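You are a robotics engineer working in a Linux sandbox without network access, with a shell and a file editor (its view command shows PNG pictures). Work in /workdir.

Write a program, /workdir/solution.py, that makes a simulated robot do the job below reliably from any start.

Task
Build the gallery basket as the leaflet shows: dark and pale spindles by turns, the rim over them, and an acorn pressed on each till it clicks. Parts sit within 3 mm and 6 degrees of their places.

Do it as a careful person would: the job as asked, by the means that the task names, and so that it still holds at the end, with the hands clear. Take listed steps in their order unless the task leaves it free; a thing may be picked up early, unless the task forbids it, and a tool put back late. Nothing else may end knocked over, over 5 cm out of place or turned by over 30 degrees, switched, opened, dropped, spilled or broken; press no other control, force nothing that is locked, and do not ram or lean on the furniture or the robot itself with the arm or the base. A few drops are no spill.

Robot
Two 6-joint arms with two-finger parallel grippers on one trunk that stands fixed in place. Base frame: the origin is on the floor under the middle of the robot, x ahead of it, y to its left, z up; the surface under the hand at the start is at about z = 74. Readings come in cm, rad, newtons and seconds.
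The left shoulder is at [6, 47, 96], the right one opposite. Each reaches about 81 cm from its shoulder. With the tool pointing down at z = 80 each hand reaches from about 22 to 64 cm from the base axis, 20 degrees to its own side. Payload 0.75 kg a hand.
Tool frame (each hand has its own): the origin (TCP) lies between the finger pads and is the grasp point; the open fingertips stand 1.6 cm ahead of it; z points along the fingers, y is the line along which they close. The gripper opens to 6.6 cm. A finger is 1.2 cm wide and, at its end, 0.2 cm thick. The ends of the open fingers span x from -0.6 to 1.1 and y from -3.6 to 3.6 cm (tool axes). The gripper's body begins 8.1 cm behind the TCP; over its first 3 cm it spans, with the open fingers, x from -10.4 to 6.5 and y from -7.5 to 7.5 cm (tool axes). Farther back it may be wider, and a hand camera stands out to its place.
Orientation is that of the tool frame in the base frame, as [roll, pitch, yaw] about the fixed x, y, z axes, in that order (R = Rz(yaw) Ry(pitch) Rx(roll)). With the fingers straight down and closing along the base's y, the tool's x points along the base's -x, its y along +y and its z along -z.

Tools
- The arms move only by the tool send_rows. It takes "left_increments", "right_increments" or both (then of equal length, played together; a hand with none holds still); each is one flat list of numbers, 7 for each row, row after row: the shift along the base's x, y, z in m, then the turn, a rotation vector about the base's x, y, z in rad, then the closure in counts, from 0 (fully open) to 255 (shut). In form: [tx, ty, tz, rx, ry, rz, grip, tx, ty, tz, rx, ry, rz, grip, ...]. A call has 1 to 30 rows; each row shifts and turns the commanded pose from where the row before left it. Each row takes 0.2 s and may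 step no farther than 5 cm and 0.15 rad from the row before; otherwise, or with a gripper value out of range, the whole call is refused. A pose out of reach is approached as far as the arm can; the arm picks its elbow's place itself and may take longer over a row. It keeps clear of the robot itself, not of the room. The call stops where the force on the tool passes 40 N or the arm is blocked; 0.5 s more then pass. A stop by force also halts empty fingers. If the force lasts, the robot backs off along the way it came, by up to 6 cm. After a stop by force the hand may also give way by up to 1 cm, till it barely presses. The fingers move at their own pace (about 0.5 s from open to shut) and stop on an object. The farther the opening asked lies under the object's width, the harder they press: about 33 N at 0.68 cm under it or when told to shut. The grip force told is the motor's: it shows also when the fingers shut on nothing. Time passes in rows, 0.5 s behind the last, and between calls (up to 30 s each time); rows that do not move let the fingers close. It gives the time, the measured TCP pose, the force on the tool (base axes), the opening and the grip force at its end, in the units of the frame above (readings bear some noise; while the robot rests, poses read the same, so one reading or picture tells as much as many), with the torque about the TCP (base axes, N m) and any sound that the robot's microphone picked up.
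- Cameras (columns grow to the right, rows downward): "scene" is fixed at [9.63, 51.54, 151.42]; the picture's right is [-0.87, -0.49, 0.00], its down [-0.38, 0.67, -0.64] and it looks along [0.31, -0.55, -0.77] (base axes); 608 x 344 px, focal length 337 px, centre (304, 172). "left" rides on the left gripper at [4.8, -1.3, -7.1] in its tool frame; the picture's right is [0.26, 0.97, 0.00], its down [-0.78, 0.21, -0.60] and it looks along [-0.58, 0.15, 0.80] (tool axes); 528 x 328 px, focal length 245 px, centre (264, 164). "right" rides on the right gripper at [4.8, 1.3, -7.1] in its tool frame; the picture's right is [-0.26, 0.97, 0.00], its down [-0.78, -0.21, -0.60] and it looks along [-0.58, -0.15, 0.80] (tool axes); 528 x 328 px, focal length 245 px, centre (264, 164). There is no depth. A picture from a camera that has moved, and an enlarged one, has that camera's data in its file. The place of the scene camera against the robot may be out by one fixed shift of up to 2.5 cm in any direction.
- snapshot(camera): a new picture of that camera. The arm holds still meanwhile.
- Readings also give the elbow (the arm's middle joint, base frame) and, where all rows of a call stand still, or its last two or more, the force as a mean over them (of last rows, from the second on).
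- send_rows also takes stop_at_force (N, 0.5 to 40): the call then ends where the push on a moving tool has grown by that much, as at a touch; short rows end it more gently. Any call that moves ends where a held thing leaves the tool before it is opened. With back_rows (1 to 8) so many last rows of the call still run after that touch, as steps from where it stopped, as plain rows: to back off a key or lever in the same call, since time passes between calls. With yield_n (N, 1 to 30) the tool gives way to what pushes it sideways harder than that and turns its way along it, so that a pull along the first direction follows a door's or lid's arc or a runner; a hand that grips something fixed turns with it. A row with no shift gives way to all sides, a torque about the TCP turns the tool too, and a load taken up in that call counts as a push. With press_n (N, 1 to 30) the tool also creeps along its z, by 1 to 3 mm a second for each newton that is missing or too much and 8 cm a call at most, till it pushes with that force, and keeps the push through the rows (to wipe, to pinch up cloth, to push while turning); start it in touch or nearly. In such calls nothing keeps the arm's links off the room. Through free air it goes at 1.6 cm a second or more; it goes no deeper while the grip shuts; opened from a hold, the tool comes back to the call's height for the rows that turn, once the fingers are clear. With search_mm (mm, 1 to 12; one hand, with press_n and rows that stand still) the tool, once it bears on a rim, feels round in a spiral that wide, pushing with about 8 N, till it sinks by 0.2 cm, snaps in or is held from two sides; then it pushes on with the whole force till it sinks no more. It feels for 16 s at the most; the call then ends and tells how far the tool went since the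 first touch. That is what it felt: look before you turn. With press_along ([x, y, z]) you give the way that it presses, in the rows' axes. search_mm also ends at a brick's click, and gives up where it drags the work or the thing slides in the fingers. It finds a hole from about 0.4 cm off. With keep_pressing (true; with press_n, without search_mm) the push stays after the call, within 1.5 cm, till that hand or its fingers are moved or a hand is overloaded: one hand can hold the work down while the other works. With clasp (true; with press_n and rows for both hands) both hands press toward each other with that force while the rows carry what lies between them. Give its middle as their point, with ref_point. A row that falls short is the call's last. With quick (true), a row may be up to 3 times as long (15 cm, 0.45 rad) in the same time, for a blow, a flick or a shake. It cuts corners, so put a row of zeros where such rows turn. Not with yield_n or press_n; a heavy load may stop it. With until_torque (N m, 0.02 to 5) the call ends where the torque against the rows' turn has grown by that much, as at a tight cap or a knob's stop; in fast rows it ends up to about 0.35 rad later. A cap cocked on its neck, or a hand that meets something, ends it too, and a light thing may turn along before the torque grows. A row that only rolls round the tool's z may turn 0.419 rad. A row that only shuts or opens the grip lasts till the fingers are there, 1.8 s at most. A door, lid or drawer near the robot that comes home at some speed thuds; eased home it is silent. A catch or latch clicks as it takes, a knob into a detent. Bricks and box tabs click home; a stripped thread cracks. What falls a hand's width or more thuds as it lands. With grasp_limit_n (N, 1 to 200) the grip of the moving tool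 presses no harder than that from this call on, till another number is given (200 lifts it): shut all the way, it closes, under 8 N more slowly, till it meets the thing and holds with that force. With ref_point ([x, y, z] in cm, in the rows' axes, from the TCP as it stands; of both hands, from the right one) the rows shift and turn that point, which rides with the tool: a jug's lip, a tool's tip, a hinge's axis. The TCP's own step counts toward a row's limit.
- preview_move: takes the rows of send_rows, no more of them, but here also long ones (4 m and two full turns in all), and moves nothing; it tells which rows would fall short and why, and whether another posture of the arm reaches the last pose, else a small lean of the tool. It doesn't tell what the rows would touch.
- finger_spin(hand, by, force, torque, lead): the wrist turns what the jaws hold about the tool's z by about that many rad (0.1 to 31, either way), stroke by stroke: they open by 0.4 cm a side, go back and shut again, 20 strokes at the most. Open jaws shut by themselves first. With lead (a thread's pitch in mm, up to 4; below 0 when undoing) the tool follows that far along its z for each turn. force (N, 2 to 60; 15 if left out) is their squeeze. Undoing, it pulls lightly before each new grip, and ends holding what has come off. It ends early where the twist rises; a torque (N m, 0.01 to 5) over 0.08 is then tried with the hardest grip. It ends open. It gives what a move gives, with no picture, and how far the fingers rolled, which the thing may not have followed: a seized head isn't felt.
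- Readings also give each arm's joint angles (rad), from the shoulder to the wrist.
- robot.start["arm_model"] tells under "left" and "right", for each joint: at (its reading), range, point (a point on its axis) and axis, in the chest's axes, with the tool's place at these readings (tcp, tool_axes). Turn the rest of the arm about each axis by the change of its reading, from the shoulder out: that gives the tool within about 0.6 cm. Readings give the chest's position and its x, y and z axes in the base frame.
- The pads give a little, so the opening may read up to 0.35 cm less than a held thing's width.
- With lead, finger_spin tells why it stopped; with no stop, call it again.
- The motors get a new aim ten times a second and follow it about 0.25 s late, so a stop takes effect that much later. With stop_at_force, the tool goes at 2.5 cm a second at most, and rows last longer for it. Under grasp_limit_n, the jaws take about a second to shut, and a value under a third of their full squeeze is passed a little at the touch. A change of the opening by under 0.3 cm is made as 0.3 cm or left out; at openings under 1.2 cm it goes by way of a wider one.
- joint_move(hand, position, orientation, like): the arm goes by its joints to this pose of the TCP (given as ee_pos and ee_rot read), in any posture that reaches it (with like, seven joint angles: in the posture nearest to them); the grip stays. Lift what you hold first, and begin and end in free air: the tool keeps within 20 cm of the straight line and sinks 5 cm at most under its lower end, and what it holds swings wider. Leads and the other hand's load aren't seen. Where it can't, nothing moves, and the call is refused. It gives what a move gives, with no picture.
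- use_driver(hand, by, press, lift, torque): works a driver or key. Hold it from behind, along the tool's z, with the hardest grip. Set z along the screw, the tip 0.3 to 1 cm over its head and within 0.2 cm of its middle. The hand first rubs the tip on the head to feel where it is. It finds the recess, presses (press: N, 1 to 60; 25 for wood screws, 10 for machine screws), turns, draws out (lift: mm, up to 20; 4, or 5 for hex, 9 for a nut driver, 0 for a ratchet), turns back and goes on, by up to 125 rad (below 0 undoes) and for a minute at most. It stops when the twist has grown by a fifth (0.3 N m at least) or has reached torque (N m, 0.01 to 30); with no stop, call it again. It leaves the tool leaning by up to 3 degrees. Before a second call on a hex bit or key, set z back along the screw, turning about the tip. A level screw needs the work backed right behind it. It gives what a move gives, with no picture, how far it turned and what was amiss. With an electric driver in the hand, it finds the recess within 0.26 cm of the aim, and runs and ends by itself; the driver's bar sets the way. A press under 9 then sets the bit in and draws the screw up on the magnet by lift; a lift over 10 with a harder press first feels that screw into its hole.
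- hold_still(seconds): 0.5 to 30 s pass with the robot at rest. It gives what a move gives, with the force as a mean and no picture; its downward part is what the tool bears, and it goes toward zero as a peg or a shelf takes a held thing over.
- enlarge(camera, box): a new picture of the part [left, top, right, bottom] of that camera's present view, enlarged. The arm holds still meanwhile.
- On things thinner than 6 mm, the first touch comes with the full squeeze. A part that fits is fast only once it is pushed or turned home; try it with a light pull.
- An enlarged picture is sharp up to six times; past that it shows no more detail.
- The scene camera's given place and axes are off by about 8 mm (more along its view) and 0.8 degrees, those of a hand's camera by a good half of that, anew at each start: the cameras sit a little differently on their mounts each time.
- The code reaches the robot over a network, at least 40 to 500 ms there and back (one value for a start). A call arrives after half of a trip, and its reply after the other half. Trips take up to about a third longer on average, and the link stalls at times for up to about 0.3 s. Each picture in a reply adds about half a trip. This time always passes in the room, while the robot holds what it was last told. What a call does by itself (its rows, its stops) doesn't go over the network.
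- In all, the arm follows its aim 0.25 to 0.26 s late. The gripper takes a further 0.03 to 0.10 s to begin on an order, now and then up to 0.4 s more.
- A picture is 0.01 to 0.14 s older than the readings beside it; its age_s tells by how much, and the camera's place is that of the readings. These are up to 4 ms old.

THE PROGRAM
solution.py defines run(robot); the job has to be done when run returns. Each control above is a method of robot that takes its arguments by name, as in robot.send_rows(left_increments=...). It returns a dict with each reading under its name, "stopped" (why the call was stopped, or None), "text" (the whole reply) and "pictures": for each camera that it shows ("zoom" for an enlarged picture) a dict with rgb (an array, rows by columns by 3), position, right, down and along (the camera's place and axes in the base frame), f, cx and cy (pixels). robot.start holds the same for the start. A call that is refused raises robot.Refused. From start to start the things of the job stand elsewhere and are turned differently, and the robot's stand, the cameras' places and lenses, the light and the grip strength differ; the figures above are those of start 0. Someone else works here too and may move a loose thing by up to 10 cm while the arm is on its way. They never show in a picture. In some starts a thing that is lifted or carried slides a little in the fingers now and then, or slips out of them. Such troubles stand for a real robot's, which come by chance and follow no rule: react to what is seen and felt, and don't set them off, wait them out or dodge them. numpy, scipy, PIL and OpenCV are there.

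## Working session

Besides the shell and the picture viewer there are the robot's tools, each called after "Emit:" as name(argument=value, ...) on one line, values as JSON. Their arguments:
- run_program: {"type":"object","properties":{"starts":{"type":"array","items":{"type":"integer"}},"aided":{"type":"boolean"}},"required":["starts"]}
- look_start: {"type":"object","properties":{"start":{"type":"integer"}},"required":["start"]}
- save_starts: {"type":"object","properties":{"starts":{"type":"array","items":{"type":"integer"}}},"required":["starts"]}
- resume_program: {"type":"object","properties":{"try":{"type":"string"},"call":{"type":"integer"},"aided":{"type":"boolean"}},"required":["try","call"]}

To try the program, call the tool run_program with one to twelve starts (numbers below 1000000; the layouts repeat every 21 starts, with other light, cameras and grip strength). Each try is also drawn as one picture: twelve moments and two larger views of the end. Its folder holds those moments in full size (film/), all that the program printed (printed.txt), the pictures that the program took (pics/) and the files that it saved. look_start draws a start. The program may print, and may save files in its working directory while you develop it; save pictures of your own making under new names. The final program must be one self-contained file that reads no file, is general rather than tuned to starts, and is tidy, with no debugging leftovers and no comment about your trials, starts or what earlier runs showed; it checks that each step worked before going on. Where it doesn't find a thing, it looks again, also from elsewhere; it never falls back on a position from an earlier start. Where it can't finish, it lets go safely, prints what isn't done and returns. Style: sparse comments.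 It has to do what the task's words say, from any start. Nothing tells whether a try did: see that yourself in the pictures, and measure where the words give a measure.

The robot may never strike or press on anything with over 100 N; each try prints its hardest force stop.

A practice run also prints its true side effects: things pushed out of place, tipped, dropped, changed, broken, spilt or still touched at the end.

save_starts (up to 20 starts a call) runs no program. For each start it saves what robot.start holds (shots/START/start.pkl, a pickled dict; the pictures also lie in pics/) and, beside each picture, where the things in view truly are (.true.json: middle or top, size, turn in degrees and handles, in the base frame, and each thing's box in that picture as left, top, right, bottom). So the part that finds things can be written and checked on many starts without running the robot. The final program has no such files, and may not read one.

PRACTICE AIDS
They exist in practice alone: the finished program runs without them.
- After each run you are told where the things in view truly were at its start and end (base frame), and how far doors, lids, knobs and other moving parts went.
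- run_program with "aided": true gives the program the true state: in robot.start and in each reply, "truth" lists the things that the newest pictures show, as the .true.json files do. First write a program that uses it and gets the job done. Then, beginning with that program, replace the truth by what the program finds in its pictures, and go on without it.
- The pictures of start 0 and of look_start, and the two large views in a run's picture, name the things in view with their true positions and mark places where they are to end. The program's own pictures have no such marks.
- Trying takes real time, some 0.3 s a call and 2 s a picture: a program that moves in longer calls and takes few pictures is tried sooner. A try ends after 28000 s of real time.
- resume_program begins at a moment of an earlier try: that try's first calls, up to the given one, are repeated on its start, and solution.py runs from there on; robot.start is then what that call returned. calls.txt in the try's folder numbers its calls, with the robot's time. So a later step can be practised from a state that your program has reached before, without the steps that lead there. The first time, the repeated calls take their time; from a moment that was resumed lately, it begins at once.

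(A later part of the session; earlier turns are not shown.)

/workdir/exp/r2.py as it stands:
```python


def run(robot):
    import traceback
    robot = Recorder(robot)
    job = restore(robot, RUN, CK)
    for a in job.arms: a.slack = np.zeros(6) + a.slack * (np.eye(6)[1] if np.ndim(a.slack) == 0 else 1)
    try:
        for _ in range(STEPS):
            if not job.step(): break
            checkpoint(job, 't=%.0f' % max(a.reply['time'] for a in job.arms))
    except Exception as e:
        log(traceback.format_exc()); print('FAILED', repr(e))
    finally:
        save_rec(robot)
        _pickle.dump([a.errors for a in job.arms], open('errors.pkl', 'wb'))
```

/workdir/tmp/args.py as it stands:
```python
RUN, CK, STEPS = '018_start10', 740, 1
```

```bash
cd /workdir && cut -c1-400 runs/024_start4/log.txt
```

```text
[3] right hand would fall short: row 13, 14, 15, 16, 17, 18, 19, 20, 21, 22, 23, 24, 25, 26, 27, 28, 29 (row 13: the arm would meet the robot's body; short by 0.5 cm and 0.0 rad; no clear posture reaches the last pose from here) ['stopped', 'text', 'right hand would fall short', 'pictures']
[3] wrist [24 -8 88] z [ 0.  0. -1.] x [-0.7  -0.72  0.  ] row 12 the arm would meet the robot's body
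[4] wrist [24 -8 92] z [ 0.  0. -1.] x [-0.7  -0.72  0.  ] row 12 the arm would meet the robot's body
[5] wrist [24 -8 95] z [ 0.  0. -1.] x [-0.7  -0.72  0.  ] row 12 the arm would meet the robot's body
[6] wrist [23 -8 97] z [ 0.  0. -1.] x [-0.7  -0.72  0.  ] row 13 the arm would meet the robot's body
[7] wrist [ 10.   -8.  103.8] z [ 0.  0. -1.] x [-0.7  -0.72  0.  ] row 6 the arm would meet the robot's body
[8] wrist [ 24 -20  88] z [ 0.  0. -1.] x [-0.7  -0.72  0.  ] row 12 the arm would meet the robot's body
[9] wrist [ 24 -20  92] z [ 0.  0. -1.] x [-0.7  -0.72  0.  ] row 12 the arm would meet the robot's body
[10] wrist [ 23 -20  95] z [ 0.  0. -1.] x [-0.7  -0.72  0.  ] row 13 the arm would meet the robot's body
[11] wrist [ 23 -20  97] z [ 0.  0. -1.] x [-0.7  -0.72  0.  ] row 13 the arm would meet the robot's body
[12] wrist [ 10.  -20.  103.8] z [ 0.  0. -1.] x [-0.7  -0.72  0.  ] row 6 the arm would meet the robot's body
[13] wrist [17 -8 88] z [ 0.69  0.21 -0.7 ] x [-0.67 -0.21 -0.72] row 19 the arm would meet the robot's body
[14] wrist [14 -8 92] z [ 0.69  0.21 -0.7 ] x [-0.67 -0.21 -0.72] row 22 the arm would meet the robot's body
[15] wrist [14 -8 95] z [ 0.69  0.21 -0.7 ] x [-0.67 -0.21 -0.72] row 22 the arm would meet the robot's body
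[16] free (36, -8, 97) (-1, 0, 0) every row is in reach
[17] wrist [10.  -8.  95.4] z [ 0.69  0.21 -0.7 ] x [-0.67 -0.21 -0.72] row 18 the arm would meet the robot's body
[18] wrist [ 17 -20  88] z [ 0.69  0.21 -0.7 ] x [-0.67 -0.21 -0.72] row 19 the arm would meet the robot's body
[19] wrist [ 14 -20  92] z [ 0.69  0.21 -0.7 ] x [-0.67 -0.21 -0.72] row 22 the arm would meet the robot's body
[20] wrist [ 14 -20  95] z [ 0.69  0.21 -0.7 ] x [-0.67 -0.21 -0.72] row 22 the arm would meet the robot's body
[21] free (36, -20, 97) (-1, 0, 0) every row is in reach
[22] wrist [ 10.  -20.   95.4] z [ 0.69  0.21 -0.7 ] x [-0.67 -0.21 -0.72] row 18 the arm would meet the robot's body
[23] wrist [36 -8 88] z [ 0.69  0.21 -0.7 ] x [0.67 0.21 0.72] row 0 joint 6 at its end (1 is at the shoulder
[24] wrist [36 -8 92] z [ 0.69  0.21 -0.7 ] x [0.67 0.21 0.72] row 0 joint 6 at its end (1 is at the shoulder
[25] wrist [36 -8 95] z [ 0.69  0.21 -0.7 ] x [0.67 0.21 0.72] row 0 joint 6 at its end (1 is at the shoulder
[26] wrist [36 -8 97] z [ 0.69  0.21 -0.7 ] x [0.67 0.21 0.72] row 0 joint 6 at its end (1 is at the shoulder
[27] wrist [ 10.  -8. 108.] z [ 0.69  0.21 -0.7 ] x [0.67 0.21 0.72] row 0 joint 6 at its end (1 is at the shoulder
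[28] wrist [ 36 -20  88] z [ 0.69  0.21 -0.7 ] x [0.67 0.21 0.72] row 0 joint 4 at its end (1 is at the shoulder
[29] wrist [ 36 -20  92] z [ 0.69  0.21 -0.7 ] x [0.67 0.21 0.72] row 0 the arm can't take that pose from this posture
[30] wrist [ 36 -20  95] z [ 0.69  0.21 -0.7 ] x [0.67 0.21 0.72] row 0 joint 6 at its end (1 is at the shoulder
[31] wrist [ 36 -20  97] z [ 0.69  0.21 -0.7 ] x [0.67 0.21 0.72] row 0 joint 6 at its end (1 is at the shoulder
[32] wrist [ 10. -20. 108.] z [ 0.69  0.21 -0.7 ] x [0.67 0.21 0.72] row 0 joint 6 at its end (1 is at the shoulder
[33] wrist [22 -8 88] z [ 0.26  0.67 -0.7 ] x [-0.25 -0.65 -0.72] row 14 the arm would meet the robot's body
[34] wrist [22 -8 92] z [ 0.26  0.67 -0.7 ] x [-0.25 -0.65 -0.72] row 14 the arm would meet the robot's body
[35] wrist [20 -8 95] z [ 0.26  0.67 -0.7 ] x [-0.25 -0.65 -0.72] row 16 joint 4, 6 at its end (1 is at the shoulder
[36] wrist [22 -8 97] z [ 0.26  0.67 -0.7 ] x [-0.25 -0.65 -0.72] row 14 the arm can't take that pose from this posture
[37] wrist [10.  -8.  98.2] z [ 0.26  0.67 -0.7 ] x [-0.25 -0.65 -0.72] row 14 the arm would meet the robot's body
[38] wrist [ 22 -20  88] z [ 0.26  0.67 -0.7 ] x [-0.25 -0.65 -0.72] row 14 the arm would meet the robot's body
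[39] wrist [ 21 -20  92] z [ 0.26  0.67 -0.7 ] x [-0.25 -0.65 -0.72] row 15 the arm would meet the robot's body
[40] wrist [ 19 -20  95] z [ 0.26  0.67 -0.7 ] x [-0.25 -0.65 -0.72] row 17 the arm would meet the robot's body
[41] wrist [ 17 -20  97] z [ 0.26  0.67 -0.7 ] x [-0.25 -0.65 -0.72] row 19 the arm would meet the robot's body
[42] wrist [ 10.  -20.   98.2] z [ 0.26  0.67 -0.7 ] x [-0.25 -0.65 -0.72] row 14 the arm would meet the robot's body
```

```bash
cd /workdir; ls; wc -l src/*.py exp/*.py; cat build.sh res.sh; cat src/10_geometry.py
```

```text
build.sh
exp
log.txt
pics
res.sh
runs
shots
solution.py
src
start0
tile.py
tmp
   158 src/10_geometry.py
   331 src/20_vision.py
   261 src/30_arm.py
   125 src/35_room.py
   257 src/40_hands.py
   280 src/50_job.py
    23 exp/a1.py
    47 exp/a2.py
    50 exp/a3.py
    33 exp/a4.py
    25 exp/a5.py
    19 exp/a6.py
    27 exp/a7.py
    13 exp/a8.py
    15 exp/a9.py
    55 exp/base.py
    38 exp/dev.py
    19 exp/ds.py
    12 exp/e1.py
    28 exp/e10.py
    25 exp/e2.py
    35 exp/e3.py
    41 exp/e4.py
    42 exp/e5.py
    71 exp/e6.py
    38 exp/e7.py
    73 exp/e8.py
    27 exp/e9.py
    39 exp/ev.py
    25 exp/ev2.py
    51 exp/fit0.py
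    23 exp/j1.py
    20 exp/j2.py
    13 exp/j3.py
    63 exp/job0.py
    28 exp/job1.py
    29 exp/k1.py
    37 exp/lib1.py
    17 exp/m1.py
    11 exp/m10.py
    12 exp/m2.py
    13 exp/m3.py
     8 exp/m4.py
    25 exp/m5.py
    54 exp/m6.py
    24 exp/m7.py
    19 exp/m8.py
    28 exp/m9.py
    19 exp/n1.py
    29 exp/n2.py
    44 exp/off.py
    16 exp/p1.py
    16 exp/plot.py
    16 exp/r1.py
    16 exp/r2.py
    55 exp/rp.py
    20 exp/show.py
    15 exp/t1.py
    11 exp/t2.py
  2964 total
#!/bin/sh
cd /workdir; cat src/*.py exp/dev.py "$@" > solution.py; python3 -c "import ast;ast.parse(open('solution.py').read())"; python3 -m pyflakes solution.py 2>/dev/null | head
#!/bin/sh
cd /workdir; echo "RUN, CK, STEPS = '$1', $2, $3" > tmp/args.py; ./build.sh tmp/args.py ${4:-exp/r2.py}
"""Builds the gallery basket with two soft arms and their hand cameras. Lengths are in cm."""
import cv2
import numpy as np
from scipy import ndimage
from scipy.spatial.transform import Rotation

TABLE = 74.0
X, Y, UP = np.eye(3)

DISH_TOP, DISH_R, DISH_FLOOR, RECESS_R, HOLE_CIRCLE = 1.8, 9.2, 0.9, 6.55, 7.75
RIM_TOP, RIM_IN, RIM_OUT = 1.2, 6.55, 8.95
RACK_TOP, TENON, COLLAR, PEG = 2.0, 1.1, 7.4, 2.1
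TIP = np.array([0.25, 0.0, 1.6])


class Trouble(Exception):
    """A step did not work out."""


# Poses are 4 x 4 matrices; a twist is a shift followed by a rotation vector.

def rot(v):
    return cv2.Rodrigues(np.array(v, float))[0]


def rotvec(R):
    return Rotation.from_matrix(R).as_rotvec()


def pose(p=(0, 0, 0), R=np.eye(3)):
    T = np.eye(4)
    T[:3, :3], T[:3, 3] = R, p
    return T


def inv(T):
    return pose(-T[:3, 3] @ T[:3, :3], T[:3, :3].T)


def apply(T, P):
    return np.asarray(P, float) @ T[:3, :3].T + T[:3, 3]


def nudge(T, twist):
    return pose(T[:3, 3] + twist[:3], rot(twist[3:]) @ T[:3, :3])


def between(A, B):
    return np.r_[B[:3, 3] - A[:3, 3], rotvec(B[:3, :3] @ A[:3, :3].T)]


def shifted(T, d):
    return pose(T[:3, 3] + d, T[:3, :3])


def on_table(x, y, yaw=0.0, height=0.0):
    return pose((x, y, TABLE + height), rot(UP * yaw))


def unit(v):
    return v / (np.linalg.norm(v, axis=-1, keepdims=True) + 1e-12)


def heading(v):
    return np.arctan2(v[1], v[0])


def toward(angle):
    return np.array([np.cos(angle), np.sin(angle), 0.0])


def wrap(angle, period=2 * np.pi):
    return (angle + period / 2) % period - period / 2


def gap(a, b):
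    return np.linalg.norm(np.asarray(a)[..., :2] - np.asarray(b)[..., :2], axis=-1)


def turn_onto(a, b):
    axis = np.cross(a, b)
    return rot(unit(axis) * np.arctan2(np.linalg.norm(axis), a @ b))


def circle(r, z, n):
    a = np.arange(n) * 2 * np.pi / n
    return np.c_[r * np.cos(a), r * np.sin(a), np.full(n, z)]


def hand_axes(azimuth, tilt):
    """Fingers down, leaning by tilt toward azimuth; the camera is on the side behind."""
    return rot(UP * azimuth) @ rot(-Y * tilt) @ np.diag([-1.0, 1.0, -1.0])


def tip_pose(tip, R):
    return pose(np.asarray(tip, float) - R @ TIP, R)


def read_pose(reply, side):
    return pose(reply[side + "_ee_pos"], Rotation.from_euler("xyz", reply[side + "_ee_rot"]).as_matrix())


def camera_pose(picture):
    axes = np.array([picture["right"], picture["down"], picture["along"]], float).T
    return pose(picture["position"], Rotation.from_matrix(axes).as_matrix())


class Chain:
    """Kinematics in the joints waist, shoulder, elbow, forearm roll, wrist pitch, wrist roll."""

    FLANGE = np.array([[0.0, 0.0, 1.0], [0.0, 1.0, 0.0], [-1.0, 0.0, 0.0]])

    def __init__(self, start, side):
        model, used = start["arm_model"][side], [0, 1, 3, 4, 5, 6]
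        points, chest = np.array(model["point"])[used], np.array(start["chest position"], float)
        self.shoulder = chest + points[1]
        self.upper, self.fore, self.hand = (np.linalg.norm(a - b) for a, b in (
            (points[2], points[1]), (points[4], points[2]), (np.array(model["tcp"]), points[4])))
        axes = Rotation.from_matrix(np.array(model["tool_axes"]).T).as_matrix()
        q = self.ik(pose(chest + model["tcp"], axes), np.zeros(6))
        self.limits = np.array(model["range"])[used]
        self.limits[1:3] += (q - np.array(model["at"])[used])[1:3, None]

    def fk(self, q, full=False):
        waist = rot(UP * q[0])
        fore = waist @ rot(Y * (q[1] + q[2] - np.pi / 2))
        rolled = fore @ rot(X * q[3])
        R = rolled @ rot(Y * q[4]) @ rot(X * q[5]) @ self.FLANGE
        elbow = self.shoulder + self.upper * (waist[:, 0] * np.sin(q[1]) + UP * np.cos(q[1]))
        wrist = elbow + self.fore * fore[:, 0]
        T = pose(wrist + self.hand * R[:, 2], R)
        if not full:
            return T
        axes = np.array([UP, waist[:, 1], waist[:, 1], fore[:, 0], rolled[:, 1], R[:, 2]])
        return T, axes, np.array([self.shoulder, self.shoulder, elbow, wrist, wrist, wrist])

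    def jacobian(self, q, point):
        _, axes, points = self.fk(q, True)
        return np.vstack([np.cross(axes, point - points).T, axes.T])

    def ik(self, T, near):
        d = T[:3, 3] - self.hand * T[:3, 2] - self.shoulder
        reach = np.linalg.norm(d)
        bend = np.arccos(np.clip((reach ** 2 - self.upper ** 2 - self.fore ** 2) / (2 * self.upper * self.fore), -1, 1))
        lean = np.arctan2(np.hypot(d[0], d[1]), d[2]) - np.arctan2(
            self.fore * np.sin(bend), self.upper + self.fore * np.cos(bend))
        W = (rot(UP * heading(d)) @ rot(Y * (lean + bend - np.pi / 2))).T @ T[:3, :3] @ self.FLANGE.T
        rolls = np.array([np.arctan2(W[1, 0], -W[2, 0]), np.arctan2(W[0, 1], W[0, 2])])
        pitch = np.arccos(np.clip(W[0, 0], -1, 1))
        if abs(wrap(rolls[0] - near[3])) > 2.4:
            rolls, pitch = rolls + np.pi, -pitch
        rolls = near[[3, 5]] + wrap(rolls - near[[3, 5]])
        return np.array([heading(d), lean, bend, rolls[0], pitch, rolls[1]])

    def comfort(self, q):
        """How far (rad) a posture is from joint limits, a stretched elbow and a straight wrist."""
        return min((q - self.limits[:, 0]).min(), (self.limits[:, 1] - q).min(), q[2] - 0.25, q[4] - 0.15,
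                   1.75 - abs(q[3]))
```

```bash
cd /workdir; cat src/20_vision.py
```

```text
# Turned parts as (radius, height) outlines, from the foot up.

DISH = np.array([(0, 0), (8.95, 0), (9.2, 0.25), (9.2, 1.55), (8.95, 1.8), (0, 1.8)])
RIM = np.array([(6.75, 0), (8.75, 0), (8.95, 0.2), (8.95, 1.0), (8.75, 1.2), (6.75, 1.2), (6.55, 1.0), (6.55, 0.2),
                (6.75, 0), (8.75, 0)])
ACORN = np.array([(0, 0), (0.8, 0), (0.94, 0.16), (0.94, 0.91), (0.82, 1.0), (0.84, 1.31), (0.7, 1.72), (0.55, 2.0),
                  (0.2, 2.25), (0, 2.39)])
SPINDLE = np.array([(0, 0), (0.27, 0), (0.39, 0.12), (0.39, 1.1), (0.74, 1.1), (0.74, 1.52), (0.52, 1.72), (0.66, 1.92),
                    (0.57, 2.27), (0.8, 2.85), (0.85, 3.12), (0.75, 4.11), (0.6, 5.21), (0.49, 6.0), (0.67, 6.41),
                    (0.58, 6.72), (0.74, 6.91), (0.74, 7.33), (0.39, 7.4), (0.39, 9.38), (0.27, 9.5), (0, 9.5)])
TABLE_TONE = np.array([-0.295, -0.19, 4.8])
HOLES = circle(HOLE_CIRCLE, 0.0, 8)

# Cross-sections of a finger: height along the tool, x from, x to, y from, y to (y beyond the jaw's opening).
FINGER = np.array([(1.6, -0.3, 0.85, 0.0, 0.3), (-4.6, -2.6, 2.4, 0.55, 2.5), (-6.6, -2.8, 2.6, 0.65, 2.7)])

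# Kinds of edge: colour mix that falls outward across it (None: any change), colour inside, colour outside.
EDGES = {"wood": ((1, 0, -1), "wood", "table"), "hole": ((-1, 0, 0), None, "wood"),
         "acorn": (None, "reddish", None), "pale": (None, "creamy", None), "dark": (None, "dim", None)}


def above(x, level, soft):
    return np.clip(0.5 + (x - level) / (2 * soft), 0, 1)


def tones(rgb):
    """Red against green, green against blue, and lightness."""
    return np.log(rgb + 4.0) @ np.array([[1, 0, 1 / 3], [-1, 1, 1 / 3], [0, -1, 1 / 3]])


def likeness(name, tone):
    a, b, light = np.moveaxis(tone, -1, 0)
    if name == "table":
        return above(-a - b, 0.25, 0.1)
    if name == "finger":
        return above(-light, -4.3, 0.15) * above(-abs(a + b), -0.3, 0.08)
    if name == "paper":
        return above(light, 4.9, 0.1) * above(-abs(a), -0.1, 0.04) * above(-abs(b), -0.13, 0.04)
    if name == "pale":
        return above(b, 0.2, 0.04) * above(b - a, 0.07, 0.04) * above(-a, -0.3, 0.04) * above(light, 4.1, 0.2)
    if name == "creamy":
        return above(b, 0.1, 0.04) * above(b - a, 0.06, 0.04) * above(light, 4.1, 0.2)
    if name == "dim":
        return above(a + b, 0.0, 0.1) * above(-light - 0.6 * (a + b), -4.97, 0.08)
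    if name == "reddish":
        return above(a - b, 0.1, 0.08) * above(a, 0.08, 0.08)
    red = above(a - b, 0.27, 0.08) * above(a, 0.33, 0.08)
    if name == "wood":
        return above(a, 0.21, 0.05) * above(b, 0.15, 0.05) * (1 - red)
    if name == "dark":
        return above(a, 0.17, 0.05) * above(b, 0.1, 0.05) * above(-light, -4.5, 0.15) * (1 - red)
    return red


class View:
    """A picture with its camera's pose and colour cast."""

    def __init__(self, picture, T, tool=None, opening=0.0, cast=0.0):
        self.rgb = np.ascontiguousarray(picture["rgb"], np.uint8)
        self.f, self.centre = picture["f"], np.array([picture["cx"], picture["cy"]]) - 0.5
        self.size = np.array(self.rgb.shape[1::-1])
        self.T, self.tool, self.opening, self.cast = T, tool, opening, cast

    @property
    def eye(self):
        return self.T[:3, 3]

    def project(self, P):
        C = (P - self.eye) @ self.T[:3, :3]
        return self.centre + self.f * C[..., :2] / np.maximum(C[..., 2:], 1e-3)

    def on_level(self, uv, z):
        uv = np.asarray(uv, float)
        d = np.concatenate([(uv - self.centre) / self.f, np.ones(uv.shape[:-1] + (1,))], -1) @ self.T[:3, :3].T
        return self.eye + d * (z - self.eye[2]) / np.minimum(d[..., 2:], -1e-3)

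    def scale(self, p):
        return self.f / max((p - self.eye) @ self.T[:3, 2], 1.0)

    def sample(self, uv):
        flat = np.clip(uv.reshape(-1, 2), -5, 5000).astype(np.float32)
        grid = np.resize(flat, (len(flat) // 1024 + 1, 1024, 2))
        out = cv2.remap(self.rgb, grid, None, cv2.INTER_LINEAR, borderMode=cv2.BORDER_REPLICATE)
        return out.reshape(-1, 3)[:len(flat)].reshape(uv.shape[:-1] + (3,)).astype(np.float32)

    def shows(self, name, rgb):
        return likeness(name, tones(rgb) - self.cast)

    def colour(self, name, P):
        return self.shows(name, self.sample(self.project(P)))

    def sees(self, P, border=2.0, margin=0.06):
        """Which points are in the picture and not behind the camera's own fingers."""
        uv = self.project(P)
        seen = ((uv > border) & (uv < self.size - 1 - border)).all(-1)
        if self.tool is None or not seen.any():
            return seen
        back = inv(self.tool)
        eye, ends = apply(back, self.eye), apply(back, P[seen])
        clear = np.ones(len(ends), bool)
        for side in (1, -1):
            start, ray = eye * (1, side, 1) - Y * self.opening / 2, (ends - eye) * (1, side, 1)
            for normals, offsets in FINGER_SOLIDS:
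                slope = ray @ normals.T
                cross = (offsets + margin - normals @ start) / np.where(abs(slope) < 1e-9, 1e-9, slope)
                enter = np.where(slope < 0, cross, 0).max(1)
                clear &= enter >= np.where(slope >= 0, cross, 0.985).min(1)
        seen[seen] = clear
        return seen


def finger_solids():
    solids = []
    for a, b in zip(FINGER, FINGER[1:]):
        normals, offsets = [UP, -UP], [a[0], -b[0]]
        for column, axis, sign in ((1, X, -1), (2, X, 1), (3, Y, -1), (4, Y, 1)):
            n = unit(sign * (axis - UP * (b[column] - a[column]) / (b[0] - a[0])))
            normals.append(n)
            offsets.append(n @ (axis * a[column] + UP * a[0]))
        solids.append((np.array(normals), np.array(offsets)))
    return solids


FINGER_SOLIDS = finger_solids()


def outline(profile, eye, step):
    """Points and outward normals on the contour of a turned part, in its own frame."""
    rho, phi = np.hypot(eye[0], eye[1]) + 1e-6, heading(eye)
    d = np.diff(profile, axis=0)
    length = np.hypot(*d.T)
    n = np.c_[d[:, 1], -d[:, 0]] / length[:, None]
    level = profile[:-1, 0] * n[:, 0] - n[:, 1] * (eye[2] - profile[:-1, 1])
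    rows = []
    for i, (r, z) in enumerate(profile[:-1]):
        if abs(level[i]) < abs(n[i, 0]) * rho:
            count = max(1, round(length[i] / step))
            along = profile[i] + d[i] * ((np.arange(count) + 0.5) / count)[:, None]
            rows.append(np.c_[along, np.tile(np.r_[np.arccos(level[i] / (n[i, 0] * rho)), n[i]], (count, 1))])
        if i and n[i - 1, 0] * n[i, 1] > n[i - 1, 1] * n[i, 0]:
            count = max(2, round(np.pi * r / step))
            a = (np.arange(count) + 0.5) * np.pi / count
            a = a[(n[i, 0] * rho * np.cos(a) > level[i]) != (n[i - 1, 0] * rho * np.cos(a) > level[i - 1])]
            e = unit(np.c_[np.full(len(a), eye[2] - z), r - rho * np.cos(a)])
            rows.append(np.c_[np.tile((r, z), (len(a), 1)), a, e * np.sign(e @ (n[i] + n[i - 1]))[:, None]])
    r, z, a, nr, nz = np.tile(np.vstack(rows), (2, 1)).T
    a = phi + a * np.repeat([1, -1], len(a) // 2)
    P, N = np.c_[r * np.cos(a), r * np.sin(a), z], np.c_[nr * np.cos(a), nr * np.sin(a), nz]
    if profile[0, 0] > 0:
        return P, N
    heights = np.arange(0.02, profile[-1, 1], 0.06)
    rise = np.where(abs(z - eye[2]) < 1e-6, 1e-6, z - eye[2])
    passing = eye[:2] + (P - eye)[:, None, :2] * ((heights - eye[2]) / rise[:, None])[..., None]
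    free = (np.linalg.norm(passing, axis=2) > np.interp(heights, profile[:, 1], profile[:, 0]) - 0.015).all(1)
    return P[free], N[free]


def bores(eye, top, radius, chamfer, which):
    """The visible edge of the dark part of chamfered holes."""
    out = circle(1.0, 0.0, 14)
    centres = np.repeat(HOLES[list(which)], len(out), 0) + UP * top
    out = np.tile(out, (len(which), 1))
    P = centres + out * radius - UP * chamfer
    ray = eye - P
    covered = np.linalg.norm(out * radius + ray * (1, 1, 0) * chamfer / np.maximum(ray[:, 2:], 0.1), axis=1) > radius + chamfer
    N = unit(np.cross(ray, np.cross(UP, out)))
    return P[~covered], (N * np.sign((N * out).sum(1))[:, None])[~covered]


def round_model(kind, holes=range(8)):
    profile, bore = (DISH, (DISH_TOP, 0.39, 0.11)) if kind == "dish" else (RIM, (RIM_TOP, 0.42, 0.15))
    return lambda eye, step: [outline(profile, eye, step) + ("wood",)] + (
        [bores(eye, *bore, holes) + ("hole",)] if len(holes) else [])


def seek_edges(view, uv, normal, kind, reach):
    """Offset (px) of the likeliest edge along each normal, and whether there is one."""
    mix, inside, outside = EDGES[kind]
    s = np.arange(-np.ceil(reach) - 3, np.ceil(reach) + 3.1, 0.5)
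    line = uv[:, None] + normal[:, None] * s[:, None]
    side = normal[:, None, ::-1] * (0.8, -0.8)
    rgb = sum(view.sample(line + k * side) for k in (-1, 0, 1)) / 3
    fall = rgb[:, 3:-7] - rgb[:, 7:-3]
    fall = np.linalg.norm(fall, axis=2) if mix is None else fall @ np.array(mix, np.float32)
    score = fall * np.exp(-0.5 * (s[5:-5] / (1.2 * reach)) ** 2)
    if inside:
        share = view.shows(inside, rgb)
        score = score * np.maximum(share[:, :-10], share[:, 2:-8])
    score = score * (view.shows(outside, rgb[:, 10:]) if outside else 1 - 0.85 * share[:, 10:])
    peak = np.zeros(fall.shape, bool)
    peak[:, 1:-1] = (fall[:, 1:-1] >= fall[:, :-2]) & (fall[:, 1:-1] > fall[:, 2:])
    rows, best = np.arange(len(uv)), np.clip((score * peak).argmax(1), 1, fall.shape[1] - 2)
    a, b, c = (fall[rows, best + k] for k in (-1, 0, 1))
    offset = s[best + 5] + 0.25 * np.clip((a - c) / np.minimum(a - 2 * b + c, -1e-6), -1, 1)
    return offset, (score * peak)[rows, best] > 7


class Fit:
    """A pose fitted to edges in some views. Spread is the doubt about the first guess, in the given axes."""

    def __init__(self, views, model, T, spread, reach, axes=np.eye(3)):
        self.T, guess = T, T
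        # The seventh unknown is how far blur swells all outlines, in pixels.
        prior = np.eye(7)
        prior[:6, :6] = np.kron(np.eye(2), axes.T) / np.array(spread, float)[:, None]
        finest = max(view.scale(T[:3, 3]) for view in views)
        reaches = [2.5, 2.5]
        while reaches[0] < reach * finest:
            reaches.insert(0, min(reaches[0] * 1.7, reach * finest))
        self.share, self.count, self.doubt = 0.0, 0, np.eye(6)
        for pixels in reaches:
            J, miss, tried = self.measure(views, model, pixels, finest)
            if len(miss) < 6:
                return
            step, pull = np.zeros(7), prior @ np.r_[between(self.T, guess), 0]
            for soft in (1.0, 0.5, 0.3, 0.2, 0.2, 0.2):
                weight = 1 / (1 + ((miss - J @ step) / (soft * pixels)) ** 2) ** 2 / (0.4 * pixels) ** 2
                information = J.T @ (J * weight[:, None]) + prior.T @ prior
                step = np.linalg.solve(information, J.T @ (weight * miss) + prior.T @ pull)
            self.T = nudge(self.T, step[:6])
        self.doubt = np.linalg.inv(information)[:6, :6]
        self.count = int((abs(miss - J @ step) < 1.0).sum())
        self.share = self.count / tried
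        self.swell = step[6]  #dev

    def doubt_at(self, point):
        """The level doubt (cm) about a point that rides along."""
        carry = np.c_[np.eye(3), np.cross(np.eye(3), point - self.T[:3, 3]).T][:2]
        return np.sqrt(np.trace(carry @ self.doubt @ carry.T))

    def measure(self, views, model, pixels, finest):
        rows, misses, tried = [np.zeros((0, 6))], [np.zeros(0)], 1
        for view in views:
            scale = view.scale(self.T[:3, 3])
            for P, N, kind in model(apply(inv(self.T), view.eye), 3.0 / scale):
                P, N = apply(self.T, P), N @ self.T[:3, :3].T
                seen = view.sees(P, border=4.0)
                if not seen.any():
                    continue
                P, N = P[seen], N[seen]
                flat = (N @ view.T[:3, :3])[:, :2]
                reach = max(2.5, pixels * scale / finest)
                if kind == "hole":
                    reach = min(reach, 0.35 * scale + 1)
                offset, found = seek_edges(view, view.project(P), unit(flat), kind, reach)
                gain = view.f / ((P - view.eye) @ view.T[:3, 2]) / np.linalg.norm(flat, axis=1)
                rows.append((np.c_[N, np.cross(P - self.T[:3, 3], N)] * gain[:, None])[found])
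                misses.append(offset[found])
                tried += len(P)
        misses = np.concatenate(misses)
        return np.c_[np.vstack(rows), np.ones(len(misses))], misses, tried


def table_grid(step, height=0.0):
    x, y = np.meshgrid(np.arange(14, 86, step), np.arange(-66, 66, step), indexing="ij")
    return np.stack([x, y, np.full(x.shape, TABLE + height)], -1)


def spot_round(view, kind):
    """Rough place of the dish or the rim lying on the table, and how well it matches."""
    grid = table_grid(0.5, 1.2)
    seen = view.sees(grid) & (gap(grid, view.eye) < 2.5 * (view.eye[2] - TABLE))
    wood, table = (view.colour(name, grid) * seen for name in ("wood", "table"))
    r = np.hypot(*np.mgrid[-13:13.1:0.5, -13:13.1:0.5])
    zones = ((r > 6.8) & (r < 8.8), (r < 5.8), (r > 10.2) & (r < 12.2))
    wanted = (wood - table, wood - table if kind == "dish" else table - wood, table - wood)
    score = np.min([cv2.filter2D(image.astype(np.float32), -1, (zone / zone.sum()).astype(np.float32))
                    for image, zone in zip(wanted, zones)], 0)
    best = np.unravel_index(ndimage.uniform_filter(score, 3).argmax(), score.shape)
    return on_table(*grid[best][:2]), score[best]


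def fit_round(view, kind, T, shift, lean):
    """Fits the dish or the rim from a rough guess, finding its turn from its holes."""
    spread = [shift] * 3 + [lean, lean, 1e-3]
    T = Fit([view], round_model(kind, ()), T, spread, min(shift * 1.5, 2.0)).T
    turns = np.radians(np.arange(-22.5, 22.5, 0.75))
    top = (DISH_TOP if kind == "dish" else RIM_TOP) - 0.15
    P = np.array([apply(T, HOLES @ rot(UP * turn).T + UP * top) for turn in turns])
    red, seen = view.sample(view.project(P))[..., 0], view.sees(P)
    shade = ((red - np.median(red, 0)) * seen).sum(1)
    return Fit([view], round_model(kind), T @ pose(R=rot(UP * turns[shade.argmin()])), spread[:5] + [0.05], 0.3)


def columns(views, kind, grid, heights):
    """How well an upright spindle would stand out from its background at each place of the grid."""
    total, count = np.zeros(grid.shape[:-1]), np.zeros(grid.shape[:-1])
    for view in views:
        side = 1.4 * unit(np.cross(grid - view.eye, UP))
        for height in heights:
            P = grid + UP * height
            seen = view.sees(P, margin=0.2)
            total += seen * view.colour(kind, P) * (1 - (view.colour(kind, P + side) + view.colour(kind, P - side)) / 2)
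            count += seen
    return total / (count + 1)


def peaks(score, grid, apart, least):
    found = []
    for i in np.argsort(-score, None)[:(score > least).sum()]:
        p = grid.reshape(-1, 3)[i]
        if all(gap(p, other) > apart for other, _ in found):
            found.append((p, score.flat[i]))
    return found


def consensus(views, name, grid):
    """The share of views in which each point shows this colour."""
    seen = np.array([view.sees(grid, margin=0.3) for view in views])
    return (seen * [view.colour(name, grid) for view in views]).sum(0) / (seen.sum(0) + 0.5)


def find_rack(views, kind):
    """The feet of four spindles of one colour that stand in a row."""
    grid = table_grid(0.5)[16:-16, 24:-16]
    score = columns(views, kind, grid, (4, 5.5, 7, 8.2, 9.5))
    steps = np.arange(4)[:, None] * 5.0
    rows = np.array([p + steps * toward(a) for p, _ in peaks(score, grid, 3.0, 0.15)[:6] for a in np.arange(0, 6.28, 0.02)])
    if not len(rows):
        return None
    votes = ndimage.map_coordinates(score, (2 * (rows - grid[0, 0])).T[:2], order=1)
    best = (votes.sum(0) + votes.min(0)).argmax()
    log('rack', kind, votes[:, best], rows[best][[0, 3], :2].ravel())
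    return rows[best] if np.sort(votes[:, best])[1] > 0.2 else None


def find_acorns(views):
    grid = table_grid(0.4, 0.9)
    return peaks(ndimage.uniform_filter(consensus(views, "acorn", grid), 3), grid, 2.0, 0.4)
```

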